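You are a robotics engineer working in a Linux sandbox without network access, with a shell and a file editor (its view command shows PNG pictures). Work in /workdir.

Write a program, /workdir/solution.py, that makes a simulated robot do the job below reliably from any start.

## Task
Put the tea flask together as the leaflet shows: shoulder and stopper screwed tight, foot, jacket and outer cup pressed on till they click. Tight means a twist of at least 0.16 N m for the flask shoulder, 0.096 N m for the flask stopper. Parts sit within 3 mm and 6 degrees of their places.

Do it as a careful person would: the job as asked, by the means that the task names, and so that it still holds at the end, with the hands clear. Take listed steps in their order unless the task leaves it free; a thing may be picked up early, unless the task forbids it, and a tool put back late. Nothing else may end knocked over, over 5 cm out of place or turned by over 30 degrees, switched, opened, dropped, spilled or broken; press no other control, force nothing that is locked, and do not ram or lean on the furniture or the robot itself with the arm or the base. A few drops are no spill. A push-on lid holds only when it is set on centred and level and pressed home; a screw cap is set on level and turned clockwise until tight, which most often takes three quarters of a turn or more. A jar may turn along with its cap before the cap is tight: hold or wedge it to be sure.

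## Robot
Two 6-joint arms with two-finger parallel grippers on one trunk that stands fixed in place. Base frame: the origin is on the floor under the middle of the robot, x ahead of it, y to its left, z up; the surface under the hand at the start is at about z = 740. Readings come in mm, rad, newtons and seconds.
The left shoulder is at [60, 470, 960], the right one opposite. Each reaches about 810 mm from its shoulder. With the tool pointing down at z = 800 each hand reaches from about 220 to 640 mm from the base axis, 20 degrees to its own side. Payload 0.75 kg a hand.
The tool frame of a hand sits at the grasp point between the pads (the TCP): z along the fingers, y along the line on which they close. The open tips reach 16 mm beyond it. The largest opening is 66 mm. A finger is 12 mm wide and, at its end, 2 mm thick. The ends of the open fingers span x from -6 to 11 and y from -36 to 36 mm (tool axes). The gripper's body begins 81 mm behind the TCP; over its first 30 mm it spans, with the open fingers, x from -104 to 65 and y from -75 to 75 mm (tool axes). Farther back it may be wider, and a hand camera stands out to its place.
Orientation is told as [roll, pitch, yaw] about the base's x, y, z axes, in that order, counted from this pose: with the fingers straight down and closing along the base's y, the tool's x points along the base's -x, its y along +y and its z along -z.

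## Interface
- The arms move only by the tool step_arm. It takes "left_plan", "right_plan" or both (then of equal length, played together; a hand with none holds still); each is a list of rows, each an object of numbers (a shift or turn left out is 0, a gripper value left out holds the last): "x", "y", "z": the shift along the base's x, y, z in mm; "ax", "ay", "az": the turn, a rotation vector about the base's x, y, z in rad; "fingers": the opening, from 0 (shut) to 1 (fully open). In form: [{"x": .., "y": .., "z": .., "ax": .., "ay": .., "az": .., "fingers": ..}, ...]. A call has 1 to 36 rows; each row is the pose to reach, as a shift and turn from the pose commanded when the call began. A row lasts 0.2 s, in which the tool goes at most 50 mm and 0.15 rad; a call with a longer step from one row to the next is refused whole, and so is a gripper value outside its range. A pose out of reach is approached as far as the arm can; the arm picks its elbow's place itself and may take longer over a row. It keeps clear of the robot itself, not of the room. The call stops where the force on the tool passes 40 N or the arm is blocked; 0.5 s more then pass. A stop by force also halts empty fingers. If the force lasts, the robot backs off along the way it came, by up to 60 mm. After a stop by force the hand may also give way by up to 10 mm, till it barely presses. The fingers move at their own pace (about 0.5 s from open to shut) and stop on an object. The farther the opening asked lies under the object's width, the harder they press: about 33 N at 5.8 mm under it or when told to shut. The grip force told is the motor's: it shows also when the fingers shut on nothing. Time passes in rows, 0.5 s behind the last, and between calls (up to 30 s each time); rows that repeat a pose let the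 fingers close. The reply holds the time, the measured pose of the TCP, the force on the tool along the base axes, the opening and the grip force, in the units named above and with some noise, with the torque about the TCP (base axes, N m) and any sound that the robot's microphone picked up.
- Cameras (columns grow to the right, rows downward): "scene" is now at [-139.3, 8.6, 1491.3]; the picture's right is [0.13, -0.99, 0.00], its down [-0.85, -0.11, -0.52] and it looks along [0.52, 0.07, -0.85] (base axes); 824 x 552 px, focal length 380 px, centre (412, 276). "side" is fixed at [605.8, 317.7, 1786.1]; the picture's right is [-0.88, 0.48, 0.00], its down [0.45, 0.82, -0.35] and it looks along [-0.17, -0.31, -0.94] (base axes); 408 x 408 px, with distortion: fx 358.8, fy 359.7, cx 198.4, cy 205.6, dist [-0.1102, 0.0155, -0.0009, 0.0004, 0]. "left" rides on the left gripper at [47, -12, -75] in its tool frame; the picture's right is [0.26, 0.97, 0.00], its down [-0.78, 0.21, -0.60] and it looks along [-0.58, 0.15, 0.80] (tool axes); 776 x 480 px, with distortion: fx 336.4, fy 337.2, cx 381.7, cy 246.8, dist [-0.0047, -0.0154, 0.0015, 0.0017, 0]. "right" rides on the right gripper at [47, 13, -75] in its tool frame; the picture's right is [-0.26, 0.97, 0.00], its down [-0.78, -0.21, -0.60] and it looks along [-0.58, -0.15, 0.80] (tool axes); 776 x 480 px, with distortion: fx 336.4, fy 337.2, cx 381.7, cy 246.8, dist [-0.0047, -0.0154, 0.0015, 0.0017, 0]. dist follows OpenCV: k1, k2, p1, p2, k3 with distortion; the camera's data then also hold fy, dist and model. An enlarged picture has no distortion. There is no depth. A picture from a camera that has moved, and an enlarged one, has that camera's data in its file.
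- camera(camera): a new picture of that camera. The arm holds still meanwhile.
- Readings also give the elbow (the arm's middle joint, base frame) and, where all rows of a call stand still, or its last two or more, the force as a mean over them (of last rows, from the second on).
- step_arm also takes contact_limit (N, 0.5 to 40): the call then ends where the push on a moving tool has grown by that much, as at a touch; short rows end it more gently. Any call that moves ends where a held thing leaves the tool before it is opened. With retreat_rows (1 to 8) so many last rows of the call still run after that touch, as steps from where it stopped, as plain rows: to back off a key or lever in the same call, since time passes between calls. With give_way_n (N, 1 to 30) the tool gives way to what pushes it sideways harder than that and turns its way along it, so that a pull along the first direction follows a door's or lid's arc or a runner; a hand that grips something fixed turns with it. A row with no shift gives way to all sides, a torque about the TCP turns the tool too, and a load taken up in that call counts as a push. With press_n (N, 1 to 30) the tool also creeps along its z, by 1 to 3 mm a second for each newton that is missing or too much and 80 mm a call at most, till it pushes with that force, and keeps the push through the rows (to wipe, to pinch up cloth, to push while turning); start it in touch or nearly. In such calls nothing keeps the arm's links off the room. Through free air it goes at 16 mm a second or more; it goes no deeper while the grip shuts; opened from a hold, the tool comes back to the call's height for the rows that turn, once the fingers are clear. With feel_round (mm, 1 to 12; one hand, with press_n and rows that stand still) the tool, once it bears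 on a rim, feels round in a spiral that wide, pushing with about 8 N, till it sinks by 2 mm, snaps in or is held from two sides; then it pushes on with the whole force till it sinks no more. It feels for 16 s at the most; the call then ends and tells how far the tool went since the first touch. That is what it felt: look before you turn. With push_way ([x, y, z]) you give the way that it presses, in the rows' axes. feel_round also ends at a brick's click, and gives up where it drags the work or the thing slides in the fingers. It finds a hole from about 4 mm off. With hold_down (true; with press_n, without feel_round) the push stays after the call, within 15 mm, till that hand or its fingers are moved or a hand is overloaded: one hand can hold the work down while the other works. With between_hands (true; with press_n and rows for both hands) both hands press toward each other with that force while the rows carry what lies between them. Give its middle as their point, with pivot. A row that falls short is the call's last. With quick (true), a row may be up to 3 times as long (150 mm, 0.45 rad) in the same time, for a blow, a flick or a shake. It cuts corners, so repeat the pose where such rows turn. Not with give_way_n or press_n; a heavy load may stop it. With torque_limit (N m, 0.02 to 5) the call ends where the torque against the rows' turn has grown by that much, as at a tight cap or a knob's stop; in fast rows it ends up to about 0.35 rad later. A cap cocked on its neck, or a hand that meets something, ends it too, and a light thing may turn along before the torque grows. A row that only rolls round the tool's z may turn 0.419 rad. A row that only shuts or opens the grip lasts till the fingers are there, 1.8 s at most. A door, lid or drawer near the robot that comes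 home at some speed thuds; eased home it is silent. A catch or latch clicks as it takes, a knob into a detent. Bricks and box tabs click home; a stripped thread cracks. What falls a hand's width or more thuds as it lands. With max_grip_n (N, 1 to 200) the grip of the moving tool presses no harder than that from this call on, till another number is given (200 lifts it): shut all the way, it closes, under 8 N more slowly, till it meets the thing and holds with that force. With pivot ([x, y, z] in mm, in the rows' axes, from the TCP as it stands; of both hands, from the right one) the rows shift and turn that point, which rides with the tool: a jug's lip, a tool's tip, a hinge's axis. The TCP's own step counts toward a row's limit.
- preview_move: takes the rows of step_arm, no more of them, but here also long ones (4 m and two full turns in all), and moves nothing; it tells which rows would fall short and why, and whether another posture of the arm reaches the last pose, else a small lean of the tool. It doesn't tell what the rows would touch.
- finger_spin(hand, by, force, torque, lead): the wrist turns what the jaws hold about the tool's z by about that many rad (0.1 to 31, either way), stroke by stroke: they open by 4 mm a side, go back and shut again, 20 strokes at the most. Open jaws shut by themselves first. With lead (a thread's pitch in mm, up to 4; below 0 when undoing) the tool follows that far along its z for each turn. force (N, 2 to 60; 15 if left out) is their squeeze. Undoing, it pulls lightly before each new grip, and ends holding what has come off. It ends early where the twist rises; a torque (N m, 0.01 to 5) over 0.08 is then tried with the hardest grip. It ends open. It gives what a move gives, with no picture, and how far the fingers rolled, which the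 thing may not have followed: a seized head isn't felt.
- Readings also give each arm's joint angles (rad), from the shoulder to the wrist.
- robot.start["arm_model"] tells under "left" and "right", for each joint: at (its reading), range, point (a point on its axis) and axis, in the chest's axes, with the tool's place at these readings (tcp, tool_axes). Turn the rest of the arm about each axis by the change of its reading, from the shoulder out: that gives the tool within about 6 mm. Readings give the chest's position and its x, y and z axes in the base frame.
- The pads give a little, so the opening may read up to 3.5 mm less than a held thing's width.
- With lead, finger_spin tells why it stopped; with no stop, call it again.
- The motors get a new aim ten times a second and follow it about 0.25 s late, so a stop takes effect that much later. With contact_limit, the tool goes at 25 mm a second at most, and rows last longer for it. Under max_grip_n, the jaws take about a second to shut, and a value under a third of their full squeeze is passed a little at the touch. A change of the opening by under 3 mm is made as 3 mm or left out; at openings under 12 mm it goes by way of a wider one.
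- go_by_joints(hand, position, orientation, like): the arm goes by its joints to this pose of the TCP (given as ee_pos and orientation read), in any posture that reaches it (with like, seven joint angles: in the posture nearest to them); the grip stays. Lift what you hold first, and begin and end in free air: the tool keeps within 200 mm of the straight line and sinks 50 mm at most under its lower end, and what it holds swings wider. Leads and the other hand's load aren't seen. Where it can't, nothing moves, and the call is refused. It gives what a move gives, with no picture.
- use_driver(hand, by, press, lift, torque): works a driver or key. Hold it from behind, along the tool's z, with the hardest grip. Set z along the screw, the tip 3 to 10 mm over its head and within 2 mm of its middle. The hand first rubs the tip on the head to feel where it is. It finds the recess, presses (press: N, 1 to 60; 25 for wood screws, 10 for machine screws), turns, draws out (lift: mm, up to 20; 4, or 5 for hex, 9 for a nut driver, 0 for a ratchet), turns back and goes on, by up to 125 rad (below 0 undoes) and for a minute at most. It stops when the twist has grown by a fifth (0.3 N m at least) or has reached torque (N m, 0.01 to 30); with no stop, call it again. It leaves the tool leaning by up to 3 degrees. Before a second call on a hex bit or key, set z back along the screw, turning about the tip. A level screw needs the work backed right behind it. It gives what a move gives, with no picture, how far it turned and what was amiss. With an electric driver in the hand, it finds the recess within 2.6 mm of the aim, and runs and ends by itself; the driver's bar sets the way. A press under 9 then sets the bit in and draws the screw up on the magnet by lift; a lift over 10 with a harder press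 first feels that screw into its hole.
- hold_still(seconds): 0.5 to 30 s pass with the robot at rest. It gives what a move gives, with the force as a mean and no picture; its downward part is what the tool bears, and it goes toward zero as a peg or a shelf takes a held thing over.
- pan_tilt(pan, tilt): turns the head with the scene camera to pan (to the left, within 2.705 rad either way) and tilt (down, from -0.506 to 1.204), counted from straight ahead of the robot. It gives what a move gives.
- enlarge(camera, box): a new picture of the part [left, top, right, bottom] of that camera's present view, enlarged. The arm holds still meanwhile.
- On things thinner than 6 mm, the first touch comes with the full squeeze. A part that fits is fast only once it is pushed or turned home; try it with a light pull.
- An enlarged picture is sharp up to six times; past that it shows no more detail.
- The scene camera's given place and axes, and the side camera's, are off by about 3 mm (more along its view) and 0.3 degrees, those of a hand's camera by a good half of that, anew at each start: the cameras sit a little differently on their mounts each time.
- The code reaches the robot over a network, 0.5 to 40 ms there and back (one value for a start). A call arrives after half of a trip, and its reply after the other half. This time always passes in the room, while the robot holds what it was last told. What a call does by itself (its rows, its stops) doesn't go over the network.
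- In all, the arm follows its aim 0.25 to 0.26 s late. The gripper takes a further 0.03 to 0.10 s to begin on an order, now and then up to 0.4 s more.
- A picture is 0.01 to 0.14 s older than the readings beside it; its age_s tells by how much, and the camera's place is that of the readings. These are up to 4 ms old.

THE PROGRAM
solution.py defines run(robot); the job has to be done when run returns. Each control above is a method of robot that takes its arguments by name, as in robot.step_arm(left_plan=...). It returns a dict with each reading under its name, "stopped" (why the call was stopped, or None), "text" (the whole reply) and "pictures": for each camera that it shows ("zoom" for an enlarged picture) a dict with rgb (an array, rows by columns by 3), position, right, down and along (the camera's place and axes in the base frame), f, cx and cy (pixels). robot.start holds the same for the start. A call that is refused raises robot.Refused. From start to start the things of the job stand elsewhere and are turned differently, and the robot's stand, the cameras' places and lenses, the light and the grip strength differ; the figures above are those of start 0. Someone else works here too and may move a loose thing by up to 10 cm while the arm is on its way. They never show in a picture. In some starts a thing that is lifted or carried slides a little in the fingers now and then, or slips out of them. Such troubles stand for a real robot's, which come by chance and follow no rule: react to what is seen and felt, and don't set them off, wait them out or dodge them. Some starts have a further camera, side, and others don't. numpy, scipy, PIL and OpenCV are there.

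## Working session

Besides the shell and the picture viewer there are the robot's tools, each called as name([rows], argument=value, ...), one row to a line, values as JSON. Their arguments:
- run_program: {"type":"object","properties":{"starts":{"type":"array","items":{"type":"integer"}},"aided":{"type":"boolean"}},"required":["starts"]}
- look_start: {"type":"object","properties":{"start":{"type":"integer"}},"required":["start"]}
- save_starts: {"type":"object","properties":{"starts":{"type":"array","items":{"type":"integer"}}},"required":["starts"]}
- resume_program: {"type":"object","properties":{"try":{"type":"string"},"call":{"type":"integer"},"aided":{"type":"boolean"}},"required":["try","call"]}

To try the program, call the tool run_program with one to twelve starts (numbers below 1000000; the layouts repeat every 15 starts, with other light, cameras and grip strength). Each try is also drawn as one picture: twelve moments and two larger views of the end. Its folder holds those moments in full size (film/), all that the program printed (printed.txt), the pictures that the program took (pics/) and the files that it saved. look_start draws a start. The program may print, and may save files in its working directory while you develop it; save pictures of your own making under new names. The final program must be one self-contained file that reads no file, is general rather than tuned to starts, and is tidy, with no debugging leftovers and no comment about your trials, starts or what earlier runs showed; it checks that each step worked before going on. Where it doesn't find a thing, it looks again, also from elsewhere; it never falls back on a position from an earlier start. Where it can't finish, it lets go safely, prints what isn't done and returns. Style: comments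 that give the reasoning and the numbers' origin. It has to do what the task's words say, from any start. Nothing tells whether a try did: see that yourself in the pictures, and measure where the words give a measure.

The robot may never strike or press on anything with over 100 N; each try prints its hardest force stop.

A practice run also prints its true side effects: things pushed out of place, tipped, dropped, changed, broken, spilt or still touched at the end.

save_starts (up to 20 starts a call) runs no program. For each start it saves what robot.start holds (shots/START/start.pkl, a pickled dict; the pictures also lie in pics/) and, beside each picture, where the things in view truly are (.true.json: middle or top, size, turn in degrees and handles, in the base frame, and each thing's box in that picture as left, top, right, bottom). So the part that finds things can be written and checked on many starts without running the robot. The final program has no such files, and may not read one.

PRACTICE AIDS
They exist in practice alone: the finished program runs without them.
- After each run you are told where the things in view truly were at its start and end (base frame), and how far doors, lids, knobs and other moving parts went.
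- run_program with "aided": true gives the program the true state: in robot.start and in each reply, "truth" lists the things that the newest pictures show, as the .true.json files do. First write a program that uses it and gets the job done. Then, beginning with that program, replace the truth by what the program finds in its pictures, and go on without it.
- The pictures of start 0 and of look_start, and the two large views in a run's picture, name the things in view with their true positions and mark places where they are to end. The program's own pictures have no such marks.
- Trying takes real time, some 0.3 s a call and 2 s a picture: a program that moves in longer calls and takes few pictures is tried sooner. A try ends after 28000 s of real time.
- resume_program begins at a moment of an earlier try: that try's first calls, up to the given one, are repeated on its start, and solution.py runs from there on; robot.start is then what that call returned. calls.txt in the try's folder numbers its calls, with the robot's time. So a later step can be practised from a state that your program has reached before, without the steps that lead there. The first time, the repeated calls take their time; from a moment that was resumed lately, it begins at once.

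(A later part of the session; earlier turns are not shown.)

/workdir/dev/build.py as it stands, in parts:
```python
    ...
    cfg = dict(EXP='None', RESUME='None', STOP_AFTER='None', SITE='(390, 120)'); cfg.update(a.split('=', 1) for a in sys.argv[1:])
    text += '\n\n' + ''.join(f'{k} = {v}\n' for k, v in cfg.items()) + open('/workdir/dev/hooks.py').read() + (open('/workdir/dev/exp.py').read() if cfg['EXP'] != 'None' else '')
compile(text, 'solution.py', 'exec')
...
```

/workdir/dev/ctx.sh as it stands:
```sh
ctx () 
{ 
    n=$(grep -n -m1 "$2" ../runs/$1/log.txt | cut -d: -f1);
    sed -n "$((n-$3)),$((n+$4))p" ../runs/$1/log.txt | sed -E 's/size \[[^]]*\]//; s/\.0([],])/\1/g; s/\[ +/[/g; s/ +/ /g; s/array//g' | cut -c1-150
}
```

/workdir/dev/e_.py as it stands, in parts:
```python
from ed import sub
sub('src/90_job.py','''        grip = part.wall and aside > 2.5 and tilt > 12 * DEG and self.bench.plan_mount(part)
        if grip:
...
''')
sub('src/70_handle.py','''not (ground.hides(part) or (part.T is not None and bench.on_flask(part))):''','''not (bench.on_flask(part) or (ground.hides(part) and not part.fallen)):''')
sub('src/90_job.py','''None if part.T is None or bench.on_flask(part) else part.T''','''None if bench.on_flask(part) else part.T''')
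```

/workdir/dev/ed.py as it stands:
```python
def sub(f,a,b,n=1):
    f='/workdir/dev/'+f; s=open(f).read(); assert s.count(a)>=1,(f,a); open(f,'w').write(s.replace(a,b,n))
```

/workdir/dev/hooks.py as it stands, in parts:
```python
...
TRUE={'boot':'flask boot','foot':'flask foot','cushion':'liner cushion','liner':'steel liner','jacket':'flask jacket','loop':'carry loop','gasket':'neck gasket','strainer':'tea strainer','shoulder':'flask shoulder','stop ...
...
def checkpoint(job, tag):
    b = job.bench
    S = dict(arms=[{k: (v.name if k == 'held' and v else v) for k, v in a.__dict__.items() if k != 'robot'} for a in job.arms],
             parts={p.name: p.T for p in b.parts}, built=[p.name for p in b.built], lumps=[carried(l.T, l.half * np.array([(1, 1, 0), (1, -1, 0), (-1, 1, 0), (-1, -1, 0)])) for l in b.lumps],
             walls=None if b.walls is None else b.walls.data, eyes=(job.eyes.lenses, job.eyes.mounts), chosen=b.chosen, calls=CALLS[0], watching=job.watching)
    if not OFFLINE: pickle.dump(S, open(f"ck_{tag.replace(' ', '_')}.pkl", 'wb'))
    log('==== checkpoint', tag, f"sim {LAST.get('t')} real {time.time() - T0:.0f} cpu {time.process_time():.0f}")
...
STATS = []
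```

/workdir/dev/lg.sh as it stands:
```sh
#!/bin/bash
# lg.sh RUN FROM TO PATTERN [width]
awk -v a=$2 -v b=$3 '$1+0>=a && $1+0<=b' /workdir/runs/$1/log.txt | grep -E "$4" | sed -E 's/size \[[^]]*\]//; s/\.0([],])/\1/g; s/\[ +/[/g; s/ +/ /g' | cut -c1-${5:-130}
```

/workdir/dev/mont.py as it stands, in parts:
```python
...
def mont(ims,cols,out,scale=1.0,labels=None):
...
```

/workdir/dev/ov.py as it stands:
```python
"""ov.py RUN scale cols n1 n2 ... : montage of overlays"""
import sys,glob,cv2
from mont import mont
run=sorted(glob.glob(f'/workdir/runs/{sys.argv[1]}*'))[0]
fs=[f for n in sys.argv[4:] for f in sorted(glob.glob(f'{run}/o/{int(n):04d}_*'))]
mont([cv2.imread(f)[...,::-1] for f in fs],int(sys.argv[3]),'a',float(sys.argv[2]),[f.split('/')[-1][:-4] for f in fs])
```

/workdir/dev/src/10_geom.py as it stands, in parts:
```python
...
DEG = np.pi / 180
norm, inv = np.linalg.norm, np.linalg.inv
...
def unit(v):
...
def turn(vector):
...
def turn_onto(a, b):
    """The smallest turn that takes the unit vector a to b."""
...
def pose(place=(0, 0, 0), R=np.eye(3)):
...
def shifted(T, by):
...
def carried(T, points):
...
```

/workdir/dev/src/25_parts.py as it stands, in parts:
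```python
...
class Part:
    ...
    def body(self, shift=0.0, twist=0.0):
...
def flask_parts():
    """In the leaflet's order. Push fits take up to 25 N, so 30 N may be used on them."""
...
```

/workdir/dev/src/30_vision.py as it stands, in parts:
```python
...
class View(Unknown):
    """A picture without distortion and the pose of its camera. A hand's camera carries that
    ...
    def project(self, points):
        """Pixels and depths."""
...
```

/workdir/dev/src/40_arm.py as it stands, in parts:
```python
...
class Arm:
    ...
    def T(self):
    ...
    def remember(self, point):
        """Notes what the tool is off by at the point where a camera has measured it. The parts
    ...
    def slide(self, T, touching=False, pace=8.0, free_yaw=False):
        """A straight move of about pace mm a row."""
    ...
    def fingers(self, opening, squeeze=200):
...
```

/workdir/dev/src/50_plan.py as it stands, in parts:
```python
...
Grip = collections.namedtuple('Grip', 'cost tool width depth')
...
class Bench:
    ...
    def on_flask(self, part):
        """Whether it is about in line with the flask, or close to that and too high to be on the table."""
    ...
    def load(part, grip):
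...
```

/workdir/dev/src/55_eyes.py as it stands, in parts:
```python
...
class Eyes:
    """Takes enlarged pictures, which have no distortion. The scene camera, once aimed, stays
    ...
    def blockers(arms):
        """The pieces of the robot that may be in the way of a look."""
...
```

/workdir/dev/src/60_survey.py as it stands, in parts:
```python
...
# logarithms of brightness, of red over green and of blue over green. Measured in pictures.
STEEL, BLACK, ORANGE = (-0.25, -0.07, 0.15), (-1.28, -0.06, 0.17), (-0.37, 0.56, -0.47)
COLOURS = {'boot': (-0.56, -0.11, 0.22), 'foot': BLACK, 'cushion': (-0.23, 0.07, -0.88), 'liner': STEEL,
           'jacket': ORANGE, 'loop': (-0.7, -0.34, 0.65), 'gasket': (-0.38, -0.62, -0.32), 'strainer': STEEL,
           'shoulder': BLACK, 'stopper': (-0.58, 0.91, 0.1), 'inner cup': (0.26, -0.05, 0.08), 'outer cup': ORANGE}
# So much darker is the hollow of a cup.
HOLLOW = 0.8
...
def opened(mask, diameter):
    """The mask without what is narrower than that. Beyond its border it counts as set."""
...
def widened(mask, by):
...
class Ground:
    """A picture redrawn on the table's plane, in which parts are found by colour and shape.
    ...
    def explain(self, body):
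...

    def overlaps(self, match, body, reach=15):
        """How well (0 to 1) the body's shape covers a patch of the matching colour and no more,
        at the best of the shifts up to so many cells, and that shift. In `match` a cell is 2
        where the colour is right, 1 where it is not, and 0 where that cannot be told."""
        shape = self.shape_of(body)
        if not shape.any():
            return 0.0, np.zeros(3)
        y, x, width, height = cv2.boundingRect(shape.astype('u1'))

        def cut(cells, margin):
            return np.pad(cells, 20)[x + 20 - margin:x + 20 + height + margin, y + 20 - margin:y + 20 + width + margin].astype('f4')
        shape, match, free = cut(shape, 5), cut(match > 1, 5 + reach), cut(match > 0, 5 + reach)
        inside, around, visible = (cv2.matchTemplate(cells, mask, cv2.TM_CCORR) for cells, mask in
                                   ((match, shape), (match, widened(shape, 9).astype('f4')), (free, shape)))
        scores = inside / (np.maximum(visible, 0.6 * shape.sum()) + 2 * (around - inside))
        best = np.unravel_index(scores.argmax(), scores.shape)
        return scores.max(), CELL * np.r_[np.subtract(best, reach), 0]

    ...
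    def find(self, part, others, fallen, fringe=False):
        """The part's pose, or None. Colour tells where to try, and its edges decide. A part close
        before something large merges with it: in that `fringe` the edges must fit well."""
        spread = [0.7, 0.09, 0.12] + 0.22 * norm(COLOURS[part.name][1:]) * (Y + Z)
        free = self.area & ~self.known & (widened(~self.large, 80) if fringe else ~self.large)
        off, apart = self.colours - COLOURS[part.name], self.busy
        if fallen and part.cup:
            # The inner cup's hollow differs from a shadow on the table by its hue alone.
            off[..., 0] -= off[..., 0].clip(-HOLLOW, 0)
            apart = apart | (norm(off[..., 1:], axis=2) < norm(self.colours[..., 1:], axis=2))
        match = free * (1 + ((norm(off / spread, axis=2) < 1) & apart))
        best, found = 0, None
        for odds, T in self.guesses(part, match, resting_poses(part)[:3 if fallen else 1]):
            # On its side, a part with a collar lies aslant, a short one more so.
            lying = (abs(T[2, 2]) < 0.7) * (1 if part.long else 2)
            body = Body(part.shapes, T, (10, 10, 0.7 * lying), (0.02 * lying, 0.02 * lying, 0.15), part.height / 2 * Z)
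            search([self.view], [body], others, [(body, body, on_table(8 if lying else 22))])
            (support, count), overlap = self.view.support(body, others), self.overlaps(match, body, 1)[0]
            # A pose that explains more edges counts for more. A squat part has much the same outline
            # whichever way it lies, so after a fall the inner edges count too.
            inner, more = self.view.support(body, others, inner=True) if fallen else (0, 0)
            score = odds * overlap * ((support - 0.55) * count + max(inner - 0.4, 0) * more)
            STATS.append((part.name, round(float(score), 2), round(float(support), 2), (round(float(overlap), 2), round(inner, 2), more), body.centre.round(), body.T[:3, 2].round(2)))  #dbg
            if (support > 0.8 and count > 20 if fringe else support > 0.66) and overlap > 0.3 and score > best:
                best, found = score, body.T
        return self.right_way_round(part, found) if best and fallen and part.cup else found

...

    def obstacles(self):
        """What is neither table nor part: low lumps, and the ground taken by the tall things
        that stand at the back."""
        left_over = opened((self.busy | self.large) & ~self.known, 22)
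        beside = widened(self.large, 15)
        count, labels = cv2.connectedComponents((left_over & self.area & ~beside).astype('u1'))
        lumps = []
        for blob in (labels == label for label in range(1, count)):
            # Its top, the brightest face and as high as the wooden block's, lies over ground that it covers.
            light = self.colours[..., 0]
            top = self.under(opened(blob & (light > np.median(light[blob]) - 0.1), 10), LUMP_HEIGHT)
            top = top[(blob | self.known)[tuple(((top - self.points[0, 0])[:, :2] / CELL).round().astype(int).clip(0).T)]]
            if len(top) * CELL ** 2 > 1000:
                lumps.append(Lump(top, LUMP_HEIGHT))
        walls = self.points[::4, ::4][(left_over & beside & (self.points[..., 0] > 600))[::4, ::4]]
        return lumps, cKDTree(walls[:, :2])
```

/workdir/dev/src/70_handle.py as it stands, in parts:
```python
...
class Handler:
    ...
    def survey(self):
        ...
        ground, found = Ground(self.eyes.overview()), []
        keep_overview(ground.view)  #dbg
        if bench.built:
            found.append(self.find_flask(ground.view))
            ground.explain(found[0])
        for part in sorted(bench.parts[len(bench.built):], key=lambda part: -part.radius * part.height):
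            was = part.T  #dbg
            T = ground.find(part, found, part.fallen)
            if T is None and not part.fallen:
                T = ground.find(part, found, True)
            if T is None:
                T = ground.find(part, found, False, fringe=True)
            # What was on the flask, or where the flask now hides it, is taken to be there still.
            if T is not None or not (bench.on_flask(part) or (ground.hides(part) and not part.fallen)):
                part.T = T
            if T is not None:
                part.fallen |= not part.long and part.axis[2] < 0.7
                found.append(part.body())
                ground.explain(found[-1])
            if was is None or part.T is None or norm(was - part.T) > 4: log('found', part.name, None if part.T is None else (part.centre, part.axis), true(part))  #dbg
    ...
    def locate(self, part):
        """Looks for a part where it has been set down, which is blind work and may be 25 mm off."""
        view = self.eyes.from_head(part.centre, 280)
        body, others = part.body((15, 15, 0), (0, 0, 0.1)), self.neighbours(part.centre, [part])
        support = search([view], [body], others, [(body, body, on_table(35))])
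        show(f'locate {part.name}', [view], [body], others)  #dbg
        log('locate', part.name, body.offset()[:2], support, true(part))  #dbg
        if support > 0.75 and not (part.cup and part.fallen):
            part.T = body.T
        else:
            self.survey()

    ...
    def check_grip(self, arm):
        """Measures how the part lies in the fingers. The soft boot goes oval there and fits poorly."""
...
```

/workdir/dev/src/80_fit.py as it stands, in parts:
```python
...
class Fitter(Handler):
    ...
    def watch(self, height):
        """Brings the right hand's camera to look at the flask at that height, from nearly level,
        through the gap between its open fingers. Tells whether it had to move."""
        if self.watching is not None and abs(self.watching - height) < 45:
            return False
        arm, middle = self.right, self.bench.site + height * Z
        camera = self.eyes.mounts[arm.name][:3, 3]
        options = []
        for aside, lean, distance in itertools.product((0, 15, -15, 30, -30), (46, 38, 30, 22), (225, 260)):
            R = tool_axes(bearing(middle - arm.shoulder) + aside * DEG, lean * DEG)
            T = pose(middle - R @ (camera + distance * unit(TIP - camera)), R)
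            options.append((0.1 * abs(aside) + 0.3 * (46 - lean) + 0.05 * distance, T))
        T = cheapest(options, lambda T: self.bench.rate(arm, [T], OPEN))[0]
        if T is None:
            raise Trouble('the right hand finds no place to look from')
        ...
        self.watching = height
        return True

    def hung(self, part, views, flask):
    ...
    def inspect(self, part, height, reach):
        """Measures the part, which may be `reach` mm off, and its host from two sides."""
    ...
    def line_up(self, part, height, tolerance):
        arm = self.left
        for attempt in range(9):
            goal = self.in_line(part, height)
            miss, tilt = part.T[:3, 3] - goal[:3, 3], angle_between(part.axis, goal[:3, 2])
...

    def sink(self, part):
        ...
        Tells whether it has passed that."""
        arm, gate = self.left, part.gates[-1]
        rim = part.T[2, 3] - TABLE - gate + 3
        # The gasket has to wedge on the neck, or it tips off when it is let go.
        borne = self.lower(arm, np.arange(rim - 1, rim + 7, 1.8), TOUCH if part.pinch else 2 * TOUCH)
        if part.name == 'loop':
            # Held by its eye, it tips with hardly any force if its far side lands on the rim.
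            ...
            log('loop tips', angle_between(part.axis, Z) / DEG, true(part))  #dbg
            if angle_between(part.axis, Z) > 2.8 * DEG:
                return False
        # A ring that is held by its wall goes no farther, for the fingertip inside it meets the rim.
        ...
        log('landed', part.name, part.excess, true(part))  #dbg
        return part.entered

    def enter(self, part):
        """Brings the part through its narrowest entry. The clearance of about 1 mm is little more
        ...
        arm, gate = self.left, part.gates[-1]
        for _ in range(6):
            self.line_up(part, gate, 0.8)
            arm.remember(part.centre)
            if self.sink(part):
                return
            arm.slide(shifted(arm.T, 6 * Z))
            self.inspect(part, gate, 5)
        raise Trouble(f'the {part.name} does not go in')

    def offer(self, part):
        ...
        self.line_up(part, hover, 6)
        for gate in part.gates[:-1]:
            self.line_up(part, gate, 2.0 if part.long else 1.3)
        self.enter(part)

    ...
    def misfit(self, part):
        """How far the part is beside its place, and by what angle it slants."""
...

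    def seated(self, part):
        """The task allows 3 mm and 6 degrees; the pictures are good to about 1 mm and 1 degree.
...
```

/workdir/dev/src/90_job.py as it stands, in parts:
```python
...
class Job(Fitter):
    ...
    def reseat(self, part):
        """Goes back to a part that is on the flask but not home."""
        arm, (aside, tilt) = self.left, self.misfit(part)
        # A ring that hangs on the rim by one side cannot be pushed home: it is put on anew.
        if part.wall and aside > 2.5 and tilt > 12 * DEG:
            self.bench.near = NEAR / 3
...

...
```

View /workdir/pics/a.png

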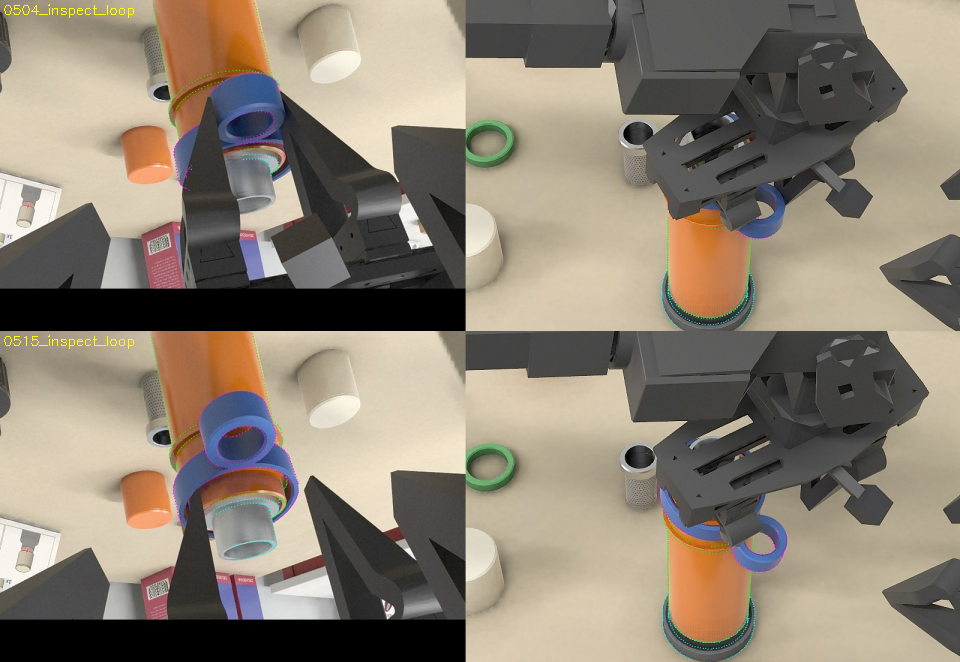

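```bash
cd /workdir/dev; source ctx.sh; n=$(grep -n -m1 "cushion cannot" ../runs/036_start212/log.txt | cut -d: -f1); sed -n "$((n-8)),$((n+8))p" ../runs/036_start212/log.txt | sed -E 's/size \[[^]]*\]//; s/\.0([],])/\1/g; s/\[ +/[/g; s/ +/ /g' | cut -c1-230; echo;  ./lg.sh 036_start214 0 600 "INJECT|TROUBLE|gripped jacket|found|ferry|risen" 140 | tail -14; echo; grep -h risen ../runs/036*/log.txt | cut -c1-60
```

```text
175 miss 0 [-1.22 -1.45 -13.33] 0.65
179 sight left cushion [-0.06 -0.17 -0.16] [-0.03 -0.02 -0.02] support 1.00
179 miss 0 [0.19 0.04 0.50] 0.10
180 gripped cushion 37.30 39.60
182 held cushion [1.38 0.69 -1.88] [0.83 -0.16 0.00] 0.89 37.30 TRUE [392, 337, 791] tilt 0 yaw -153.0 z [779, 803]
184 held cushion [-0.11 -0.13 0.20] [-0.42 0.52 0.00] 0.90 37.30 TRUE [365, 160, 806] tilt 1 yaw -91.0 z [793, 818]
188 inspect cushion flask [0.20 0.19] host [0.18 0.07] loose [1.55 -0.01 1.68] [-1.94 -0.52 0.02] cam [1.80 0.16 -0.09] [-1.40 0.52 -0.71] [0.82 0.46 0.83 0.93] [56 93 31 102] H [0.89 91.00 0.88 85.00] 0.00
190 inspect cushion flask [0.20 0.18] host [0.75 0.10] loose [1.49 -0.01 1.71] [-2.06 -0.51 0.02] cam [1.67 0.18 -0.17] [-1.39 0.48 -0.71] [0.82 0.45 0.82 0.93] [55 93 31 101] H [0.89 91.00 0.88 85.00] 0.00
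190 TROUBLE cushion the cushion cannot be made out at the flask
200 lower 2.00 [-0.51 0.52 -0.68] [-1.37 0.40 2.49]
201 lower 4.50 [0.12 0.37 0.41] [-0.09 -0.57 2.43]
202 lower 7.00 [0.54 0.04 0.50] [0.69 -0.57 2.45]
203 lower 9.50 [0.86 0.18 0.69] [1.06 -0.56 2.56]
204 lower 12.00 [0.80 0.33 0.30] [0.59 -0.62 2.91]
205 lower 14.50 [0.72 0.00 0.39] [0.82 -0.50 2.75]
206 lower 17.00 [1.22 -0.17 2.38] [-0.92 -1.71 7.26]
217 flask [-0.71 -0.09] [-0.85 -0.05] [0.90 0.85]

237 INJECT jacket [378.52 139.95 1066.23] [0.00 -0.00 1.00]
238 TROUBLE jacket injected
254 found jacket None TRUE [385, 147, 840] tilt 0 yaw 119.0 z [761, 919]
268 gripped jacket 57.60 52
268 TROUBLE jacket the fingers missed the jacket
302 gripped jacket 57.60 52
302 TROUBLE jacket the fingers missed the jacket
334 gripped jacket 51.80 52
344 ferry loop right lean 37.00 [604.42 -40.28 748.00] -> [272.00 20.00 740.00]
360 INJECT loop [567.76 -23.94 783.81] [0.06 0.06 1.00]
361 TROUBLE loop injected
376 found loop (array([571.73, -23.11, 748.00]), array([0.00, 0.00, 1.00])) TRUE [571, -30, 748] tilt 0 yaw -126.0 z [740, 756]
377 ferry loop right lean 30.00 [571.73 -23.11 748.00] -> [272.00 20.00 740.00]
579 ferry shoulder left lean 12.00 [553.01 114.85 767.00] -> [470.00 306.00 740.00]
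```

```bash
cd /workdir/dev; ./lg.sh 036_start214 254 334 "inspect|seated|sight|miss 0|gripped" 170 | head -24; ./lg.sh 036_start212 230 260 "inspect" 230 | cut -c120-; python3 ov.py 036_start212 0.7 1 188; cp ../pics/a.png ../pics/b.png;  python3 ov.py 036_start214 0.7 2 267 333
```

```text
258 inspect jacket flask [0.36 1.38] host [0.17 -0.01] loose [1.63 1.70 -2.56] [-0.23 1.21 0.00] cam [0.65 0.87 2.67] [-0.66 0.56 -0.22] [0.96 0.96 0.87 0.81] [156 111 32
258 seated? jacket 0.49 0.46 1.23 False TRUE [385, 147, 840] tilt 0 yaw 119.0 z [761, 919]
262 sight left jacket [-1.46 2.58 7.69] [-0.19 -0.35 -0.53] support 0.77
264 sight left jacket [0.12 -0.98 0.65] [0.25 0.16 -0.06] support 0.73
264 miss 0 [0.51 -0.41 -15.27] 0.38
267 sight left jacket [-1.01 -0.09 -0.36] [0.20 -0.10 -0.31] support 0.71
267 miss 0 [0.45 0.13 1.22] 0.29
268 gripped jacket 57.60 52
291 inspect jacket flask [0.02 1.72] host [-0.14 -0.05] loose [-0.46 -0.18 -7.65] [0.17 -0.15 -0.00] cam [1.85 7.85 1.39] [-0.89 0.11 -2.12] [0.72 0.91 0.86 0.81] [170 10
293 inspect jacket flask [-6.47 -0.18] host [0.21 0.29] loose [0.02 -0.36 0.16] [-0.01 -0.03 0.00] cam [0.09 0.68 1.54] [-0.60 0.28 -0.44] [0.96 0.96 0.86 0.79] [157 113 
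293 seated? jacket 0.76 0.61 1.20 False TRUE [385, 147, 840] tilt 0 yaw 119.0 z [761, 919]
297 sight left jacket [-1.30 0.38 7.94] [0.16 -0.37 -0.14] support 0.78
299 sight left jacket [-0.18 0.82 0.03] [-0.11 0.03 -0.05] support 0.72
299 miss 0 [-0.18 0.70 -14.66] 0.08
301 sight left jacket [-0.18 0.03 -0.07] [0.08 0.05 -0.05] support 0.71
301 miss 0 [0.00 0.32 -0.45] 0.15
302 gripped jacket 57.60 52
325 inspect jacket flask [-0.01 1.08] host [-0.08 0.05] loose [-0.10 -0.13 -0.14] [0.39 -0.69 -0.01] cam [4.92 2.92 1.20] [-0.68 0.08 -0.82] [0.97 0.97 0.64 0.80] [155 11
325 seated? jacket 0.21 0.84 0.49 False TRUE [384, 147, 840] tilt 0 yaw 119.0 z [761, 919]
329 sight left jacket [2.53 5.95 -0.11] [-0.66 -0.88 -0.57] support 0.77
331 sight left jacket [-0.29 -0.83 0.21] [0.18 -0.14 -0.27] support 0.77
331 miss 0 [1.00 -0.78 -14.60] 0.15
333 sight left jacket [-0.08 -0.11 -0.36] [0.00 -0.04 -0.32] support 0.75
333 miss 0 [-0.14 -0.36 0.13] 0.04
 [-1.43 0.84 -0.64] [0.90 0.91 0.87 0.73] [57 53 31 134] H [0.94 77.00 0.84 86.00] 0.00
0.67] [-0.07 0.24 0.00] [0.92 0.90 0.86 0.75] [80 76 33 133] H [0.95 95.00 0.87 80.00] 0.00
 [-0.11 0.02 -0.04] [0.98 0.91 0.00 0.73] [36 77 0 123] H [0.96 87.00 0.85 59.00] 0.00
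0.41] [-0.11 0.12 0.03] [0.99 0.92 1.00 0.73] [66 77 49 134] H [0.92 96.00 0.92 102.00] 0.00
```

View /workdir/pics/b.png

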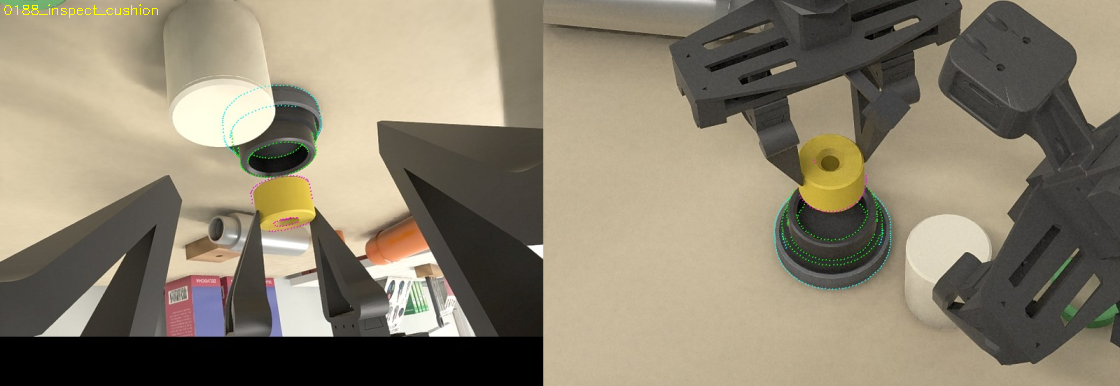

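View /workdir/pics/a.png

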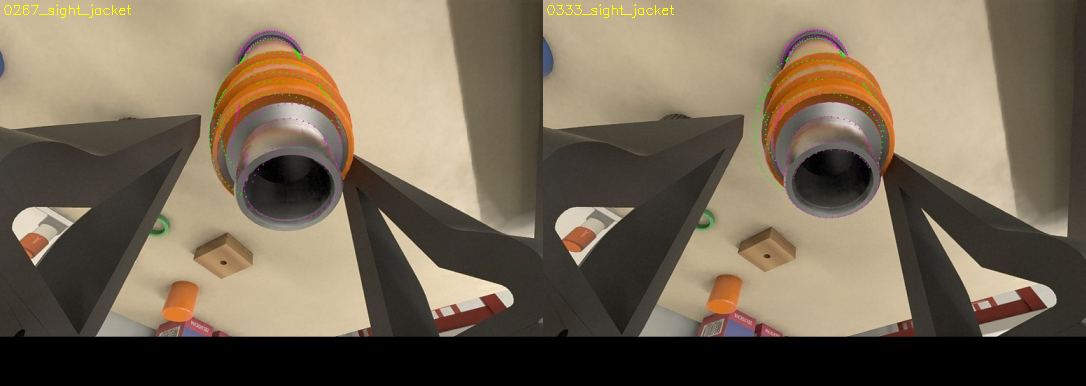

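```bash
cd /workdir/dev; ./lg.sh 036_start212 800 2000 "INJECT|found" 140 | head -4; ./lg.sh 036_start217 600 2000 "INJECT|found|ferry|TROUBLE" 140 | head -12;  ./lg.sh 036_start216 0 2000 "INJECT|found cush|seated. cush|TROUBLE|sight left cush" 140 | tail -n +5| head -12; ./lg.sh 036_start211 950 2000 "INJECT|found|seated|TROUBLE|sight left outer" 140 | tail -n +6 | head -9; cat > t_a.py <<'E'
from off import *
from mont import mont
ims=[]
for r,name,pos in (('212','stopper',None),('217','stopper',None),('216','cushion',None),('211','outer cup',None)):
    f=sorted(glob.glob(f'/workdir/runs/036_start{r}/overview*.pkl'),key=lambda f:int(f.split('view')[1][:-4]))[-3]
    d=pickle.load(open(f,'rb')); t=d['truth'][dbg.TRUE[name]]; v=View(d); print(t['centre'],t['tilt'])
    u=v.project(np.array(t['centre']))[0].astype(int); ims.append(cv2.resize(np.pad(v.rgb,((300,300),(300,300),(0,0)))[u[1]+190:u[1]+410,u[0]+190:u[0]+410],(330,330)))
mont(ims,4,'a',1)
E
python3 build.py; python3 t_a.py; python3 build.py final
```

```text
904 INJECT stopper [533.16 235.31 796.80] [-0.01 0.01 1.00]
917 found stopper None TRUE [543, 303, 753] tilt 180 yaw 116.0 z [740, 766]
943 found stopper None TRUE [543, 303, 753] tilt 180 yaw 116.0 z [740, 766]
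969 found stopper None TRUE [543, 303, 753] tilt 180 yaw 116.0 z [740, 766]
770 ferry stopper right lean 22.00 [645.85 -245.12 753.00] -> [316.00 -24.00 740.00]
782 INJECT stopper [648.27 -243.97 791.36] [-0.01 -0.00 1.00]
783 TROUBLE stopper injected
795 found stopper None TRUE [638, -239, 791] tilt 1 yaw -127.0 z [778, 804]
813 TROUBLE stopper the stopper is nowhere to be seen
821 found stopper (array([710.33, -247.92, 758.81]), array([-0.06, 1.00, 0.01])) TRUE [638, -239, 791] tilt 1 yaw -127.0 z [778, 804]
822 ferry inner cup right lean 22.00 [319.12 -149.28 763.50] -> [470.00 20.00 740.00]
853 TROUBLE stopper the hands have no room to work on the stopper
865 found stopper None TRUE [638, -239, 791] tilt 1 yaw -127.0 z [778, 804]
883 TROUBLE stopper the stopper is nowhere to be seen
891 found stopper None TRUE [638, -239, 791] tilt 1 yaw -127.0 z [778, 804]
909 TROUBLE stopper the stopper is nowhere to be seen
197 INJECT cushion [396.19 151.68 852.31] [0.00 -0.01 1.00]
198 TROUBLE cushion injected
210 found cushion None TRUE [405, 133, 782] tilt 70 yaw 2.0 z [752, 811]
231 sight left cushion [7.63 -7.94 2.59] [-5.39 -1.61 -0.07] support 0.54
231 TROUBLE cushion the cushion is not where it was
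243 found cushion None TRUE [405, 133, 782] tilt 70 yaw 2.0 z [752, 811]
265 sight left cushion [10.88 -11.69 0.36] [-4.01 -2.02 -0.46] support 0.59
267 sight left cushion [1.48 1.64 -0.47] [0.26 -1.09 -0.25] support 0.54
267 TROUBLE cushion the cushion is not where it was
280 found cushion None TRUE [405, 133, 782] tilt 70 yaw 2.0 z [752, 811]
331 found cushion None TRUE [405, 133, 782] tilt 70 yaw 2.0 z [752, 811]
344 sight left cushion [8.77 -10.63 1.07] [-3.32 -4.15 0.17] support 0.55
1110 INJECT outer cup [336.21 148.75 1086.36] [0.00 -0.01 1.00]
1111 TROUBLE outer cup injected
1123 found outer cup (array([570.24, 192.86, 767.99]), array([0.07, -0.99, -0.12])) TRUE [352, 148, 996] tilt 37 yaw -131.0 z [951, 1041]
1136 sight left outer cup [5.45 5.91 -0.42] [1.50 -2.54 3.56] support 0.07
1136 TROUBLE outer cup the outer cup is not where it was
1161 sight left outer cup [6.67 4.70 -0.62] [1.18 -1.85 0.79] support 0.02
1162 sight left outer cup [-22.32 15.29 -10.82] [7.49 8.54 1.77] support 0.13
1162 TROUBLE outer cup the outer cup is not where it was
1187 sight left outer cup [5.59 3.44 1.28] [0.30 -2.24 1.13] support 0.03
2421 lines
[543.0, 303.0, 753.0] 180
[638.0, -239.0, 791.0] 1
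[405.0, 133.0, 782.0] 70
[352.0, 148.0, 996.0] 37
2307 lines
```

View /workdir/pics/a.png

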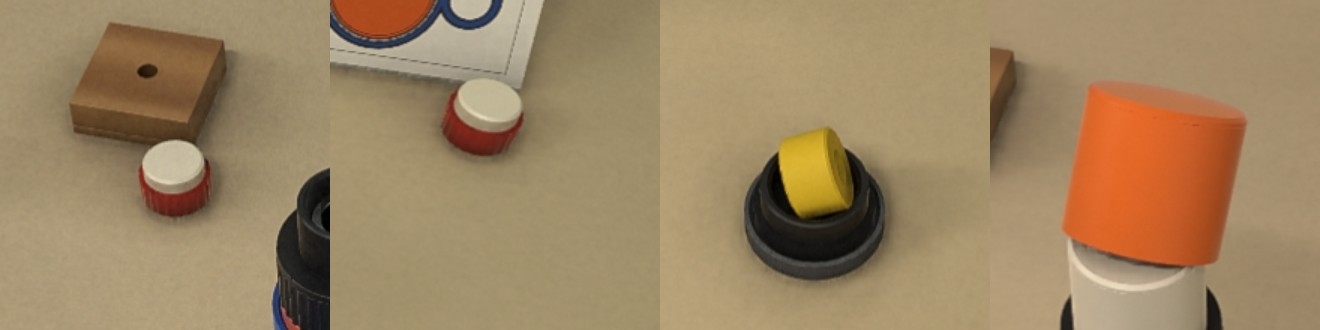

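```bash
cd /workdir/dev; python3 - <<'E'
from ed import sub
sub('src/60_survey.py','''        spread = [0.7, 0.09, 0.12] + 0.22 * norm(COLOURS[part.name][1:]) * (Y + Z)
        free = self.area & ~self.known & (widened(~self.large, 80) if fringe else ~self.large)
        off, apart = self.colours - COLOURS[part.name], self.busy
        if fallen and part.cup:
            # The inner cup's hollow differs from a shadow on the table by its hue alone.
            off[..., 0] -= off[..., 0].clip(-HOLLOW, 0)
            apart = apart | (norm(off[..., 1:], axis=2) < norm(self.colours[..., 1:], axis=2))
        match = free * (1 + ((norm(off / spread, axis=2) < 1) & apart))
        best, found = 0, None
''','''        free = self.area & ~self.known & (widened(~self.large, 80) if fringe else ~self.large)
        match = self.coloured(COLOURS[part.name], hollow=fallen and part.cup)
        if fallen and part.name == 'stopper':
            # Its plug may show then.
            match |= self.coloured(CREAM) & widened(opened(match, 4), 25)
        match, best, found = free * (1 + match), 0, None
''')
sub('src/60_survey.py','''    def overlaps(self''','''    def coloured(self, colour, hollow=False):
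        """The cells of that colour. The inner cup's hollow differs from a shadow by its hue alone."""
        off, apart = self.colours - colour, self.busy
        if hollow:
            off[..., 0] -= off[..., 0].clip(-HOLLOW, 0)
            apart = apart | (norm(off[..., 1:], axis=2) < norm(self.colours[..., 1:], axis=2))
        return apart & (norm(off / ([0.7, 0.09, 0.12] + 0.22 * norm(colour[1:]) * (Y + Z)), axis=2) < 1)

    def overlaps(self''')
sub('src/60_survey.py','''STEEL, BLACK, ORANGE = (-0.25, -0.07, 0.15), (-1.28, -0.06, 0.17), (-0.37, 0.56, -0.47)''','''STEEL, BLACK, ORANGE, CREAM = (-0.25, -0.07, 0.15), (-1.28, -0.06, 0.17), (-0.37, 0.56, -0.47), (0.26, -0.05, 0.08)''')
sub('src/60_survey.py',"'inner cup': (0.26, -0.05, 0.08)","'inner cup': CREAM")
sub('src/70_handle.py',"ground.find(part, found, False, fringe=True)","ground.find(part, found, part.fallen, fringe=True)")
E
python3 build.py; cat > t_a.py <<'E'
from off import *
for r,n in (('212',917),('212',943),('217',795),('217',821),('217',865)):
    d=pickle.load(open(f'/workdir/runs/036_start{r}/overview{n}.pkl','rb')); v=View(d); v.blockers=Eyes.blockers([]); g=Ground(v)
    P={p.name:p for p in flask_parts()}; found=[]
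    p=P['inner cup']; p.T=g.find(p,[],False); g.explain(p.body()); found=[p.body()]
    p=P['stopper']
    for fr in (False,True):
        STATS.clear(); p.T=g.find(p,found,True,fr); by={}
        for s in sorted(STATS,key=lambda s:-s[1]): by.setdefault(round(s[5][2]),s[1:4])
        print(r,n,fr,None if p.T is None else (p.centre,p.axis),by)
E
OMP_NUM_THREADS=1 python3 t_a.py | sed 's/array//g'
```

```text
2426 lines
212 917 False (([ 531.04,  293.92,  753.00]), ([-0.00, -0.00,  1.00])) {1: (7.8, 0.81, (0.43, 0.96, 11)), -1: (6.24, 0.95, (0.43, 0.0, 0)), 0: (3.41, 0.76, (0.48, 0.0, 0))}
212 917 True (([ 531.04,  293.92,  753.00]), ([-0.00, -0.00,  1.00])) {1: (7.79, 0.81, (0.43, 0.96, 11)), -1: (6.24, 0.95, (0.43, 0.0, 0)), 0: (3.41, 0.76, (0.48, 0.0, 0))}
212 943 False (([ 531.40,  294.27,  753.00]), ([-0.00, -0.00,  1.00])) {1: (7.64, 0.82, (0.42, 0.95, 11)), -1: (5.88, 0.94, (0.42, 0.0, 0)), 0: (2.66, 0.69, (0.48, 0.26, 12))}
212 943 True (([ 531.42,  294.29,  753.00]), ([-0.00, -0.00,  1.00])) {1: (7.5, 0.81, (0.42, 0.95, 11)), -1: (5.88, 0.94, (0.42, 0.0, 0)), 0: (2.66, 0.69, (0.48, 0.26, 12))}
217 795 False (([ 719.15, -248.38,  753.00]), ([-0.00, -0.00, -1.00])) {-1: (7.79, 0.98, (0.54, 0.0, 0)), 1: (7.08, 0.8, (0.53, 0.55, 11)), 0: (3.42, 0.73, (0.56, 0.0, 0))}
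217 795 True (([ 719.12, -248.38,  753.00]), ([-0.00, -0.00, -1.00])) {-1: (6.31, 0.98, (0.44, 0.0, 0)), 1: (6.11, 0.79, (0.43, 0.65, 11)), 0: (2.91, 0.73, (0.48, 0.0, 0))}
217 821 False (([ 719.12, -248.38,  753.00]), ([-0.00, -0.00, -1.00])) {-1: (7.93, 0.98, (0.55, 0.0, 0)), 1: (7.23, 0.8, (0.54, 0.55, 11)), 0: (3.47, 0.73, (0.57, 0.0, 0))}
217 821 True (([ 719.07, -248.37,  753.00]), ([-0.00, -0.00, -1.00])) {1: (6.49, 0.74, (0.44, 0.91, 11)), -1: (6.4, 0.98, (0.45, 0.0, 0)), 0: (3.4, 0.76, (0.49, 0.0, 0))}
217 865 False (([ 719.12, -248.40,  753.00]), ([-0.00, -0.00, -1.00])) {-1: (7.83, 0.98, (0.55, 0.0, 0)), 1: (6.69, 0.8, (0.54, 0.46, 11)), 0: (3.88, 0.75, (0.56, 0.0, 0))}
217 865 True (([ 719.07, -248.39,  753.00]), ([-0.00, -0.00, -1.00])) {1: (6.35, 0.79, (0.43, 0.71, 11)), -1: (6.3, 0.98, (0.44, 0.0, 0)), 0: (3.66, 0.78, (0.48, 0.0, 0))}
```

```bash
cd /workdir/dev; python3 - <<'E'
from ed import sub
s=open('src/60_survey.py').read(); a=s.index("        return self.right_way_round"); b=s.index("    def obstacles")
open('src/60_survey.py','w').write(s[:a]+'''        return self.right_way_round(part, found) if best and fallen else found

    def right_way_round(self, part, T):
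        """The cups and the stopper have much the same outline either way round. The colour of the
        end that shows decides: a cup's hollow is dark, and the stopper's plug is not red."""
        if not part.cup and part.name != 'stopper':
            return T
        top_shows = carried(inv(T), self.eye)[2] > part.height / 2
        sight = carried(T, top_shows * part.height * Z) - self.eye
        darker, less_red, _ = COLOURS[part.name] - self.colours[self.rays @ unit(sight) > np.cos(5 / norm(sight))].mean(0)
        base_shows = darker > 0.55 * HOLLOW if part.cup else less_red > COLOURS['stopper'][1] / 2
        return T @ pose(part.height * Z, turn(np.pi * X)) if top_shows == base_shows else T

'''+s[b:])
sub('src/70_handle.py',"and not (part.cup and part.fallen):","and not part.fallen:")
sub('src/80_fit.py',"> 2.8 * DEG:\n                return False","> 1.8 * DEG:\n                return False")
sub('src/80_fit.py','''        return part.entered

''','''        return part.entered and not self.hangs(part)

''')
sub('src/80_fit.py','''            arm.slide(shifted(arm.T, 6 * Z))
            self.inspect(part, gate, 5)
''','''            self.lift_off(part)
''')
sub('src/80_fit.py','''    def enter(self, part):''','''    def lift_off(self, part):
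        """Lifts the part off the rim. If it has tipped there, it has turned in the fingers."""
        arm, tipped = self.left, self.hangs(part)
        arm.slide(shifted(arm.T, (35 if tipped else 6) * Z))
        if tipped:
            self.check_grip(arm)
        self.inspect(part, part.gates[-1], 18 if tipped else 6)

    def enter(self, part):''')
sub('src/80_fit.py','''    def seated(self, part):''','''    def hangs(self, part):
        """Whether a ring hangs on a rim by one side. Once round the jacket, the loop can slant
        by only 5 degrees; the gasket, which is soft, by more, but it is centred then."""
        aside, tilt = self.misfit(part)
        return bool(part.wall) and (tilt > 8 * DEG if part.pinch else tilt > 12 * DEG and aside > 2.5)

    def seated(self, part):''')
sub('src/90_job.py','''        arm, (aside, tilt) = self.left, self.misfit(part)
        # A ring that hangs on the rim by one side cannot be pushed home: it is put on anew.
        if part.wall and aside > 2.5 and tilt > 12 * DEG:''','''        arm = self.left
        # A ring that hangs cannot be pushed home: it is put on anew.
        if self.hangs(part):''')
sub('src/90_job.py','''            arm.slide(shifted(arm.T, 6 * Z))
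            self.inspect(part, part.gates[-1], 8)
''','''            self.lift_off(part)
''')
E
grep -n "checkpoint loop" ../runs/036_start218/log.txt; grep -h "landed gasket" ../runs/03[156]*/log.txt | sed -E 's/.*gasket ([0-9.]+).*tilt ([0-9]+).*/\1:\2/' | tr '\n' ' '
```

```text
289:426 ==== checkpoint loop sim 727.8 real 989 cpu 145
399:591 ==== checkpoint loop sim 1000.5 real 1330 cpu 199
452:673 ==== checkpoint loop sim 1129.9 real 1460 cpu 221
472 landed gasket 18.50  413 landed gasket 18.02  545 landed gasket 16.56  535 landed gasket 17.45  475 landed gasket 18.79  476 landed gasket 17.14  486 landed gasket 17.92  466 landed gasket 17.40  417 landed gasket 18.72  522 landed gasket 18.18  491 landed gasket 17.86  463 landed gasket 17.75  18.15:4 19.06:0 17.33:0 17.84:3 17.83:4 17.21:5 17.49:4 17.66:3 18.32:3 17.90:3 17.15:4 15.89:5 18.03:177 
```

```bash
cd /workdir/dev; python3 - <<'E'
from ed import sub
sub('src/80_fit.py','''        for gate in part.gates[:-1]:
            self.line_up(part, gate, 2.0 if part.long else 1.3)
        self.enter(part)''','''        self.enter(part)''')
sub('src/80_fit.py','''        arm, gate = self.left, part.gates[-1]
        for _ in range(6):
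            self.line_up(part, gate, 0.8)
            arm.remember(part.centre)
''','''        for _ in range(6):
            for gate in part.gates[:-1]:
                if gate < part.seat + part.excess:
                    self.line_up(part, gate, 2.0 if part.long else 1.3)
            self.line_up(part, part.gates[-1], 0.8)
            self.left.remember(part.centre)
''')
sub('hooks.py',"calls=CALLS[0], watching=job.watching)","calls=CALLS[0], watching=job.watching,\n             more={p.name: (p.goal, p.source, p.fallen, p.fast, p.taken and tuple(p.taken)) for p in b.parts})")
sub('hooks.py',"    return True\ndef true","""    job.all_seen = True
    for n, (goal, source, fallen, fast, taken) in S.get('more', {}).items():
        p = b[n]; p.goal, p.source, p.fallen, p.fast, p.taken = goal, source, fallen, fast, taken and Grip(*taken)
    p = b.parts[len(b.built)]
    if p.goal is None and b.on_flask(p): p.goal = pose(b.site, turn_onto(p.axis, Z) @ p.T[:3, :3])
    return True
def true""")
E
cp ../runs/036_start218/ck_loop.pkl ck_218_loop.pkl; python3 build.py "RESUME='/workdir/dev/ck_218_loop.pkl'" "STOP_AFTER='loop'"
```

```text
2447 lines
```

resume_program(try="036_start218", call=673, aided=true)

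```text
start 218: the program ran to its end; ended at 1257 s after 65 calls; force stops 0; side effects: none; picture: runs/037_start218/film.png
truly, at the start (base frame, mm): flask boot middle [562.0, 227.0, 746.0], turned 114.0 degrees; liner cushion middle [513.0, 642.0, 752.0], turned -8.0 degrees; steel liner middle [477.0, 497.0, 764.0], turned -123.0 degrees; carry loop middle [499.0, -112.0, 748.0], turned -117.0 degrees; neck gasket middle [431.0, 285.0, 745.0], turned 0.0 degrees; tea strainer middle [426.0, 153.0, 767.0], turned -14.0 degrees; inner cup middle [364.0, 178.0, 764.0], turned -84.0 degrees; flask foot middle [693.0, 362.0, 755.0], turned 92.0 degrees; flask jacket middle [729.0, 545.0, 772.0], turned 120.0 degrees; flask shoulder middle [502.0, 28.0, 767.0], turned -90.0 degrees; flask stopper middle [481.0, 367.0, 753.0], turned -65.0 degrees; outer cup middle [570.0, 347.0, 766.0], turned -140.0 degrees; liner block middle [610.0, 440.0, 752.0], turned -90.0 degrees
truly, at the end (base frame, mm): flask boot middle [322.0, 78.0, 746.0], turned 93.0 degrees; liner cushion middle [322.0, 78.0, 772.0], turned 4.0 degrees; steel liner middle [321.0, 78.0, 855.0], turned 20.0 degrees; carry loop middle [333.0, 89.0, 890.0], turned 45.0 degrees; neck gasket middle [431.0, 285.0, 745.0], turned 0.0 degrees; tea strainer middle [426.0, 153.0, 767.0], turned -14.0 degrees; inner cup middle [318.0, 263.0, 764.0], turned -80.0 degrees; flask foot middle [322.0, 78.0, 759.0], turned 150.0 degrees; flask jacket middle [322.0, 78.0, 839.0], turned 91.0 degrees; flask shoulder middle [502.0, 28.0, 767.0], turned -90.0 degrees; flask stopper middle [481.0, 367.0, 753.0], turned -65.0 degrees; outer cup middle [574.0, 267.0, 766.0], turned -141.0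 degrees; liner block middle [610.0, 440.0, 752.0], turned -90.0 degrees
Not put in: gasket, strainer, shoulder, stopper, inner cup, outer cup
```

```bash
cd /workdir/dev; cp -r src bak/src_037; python3 build.py
```

```text
2447 lines
```

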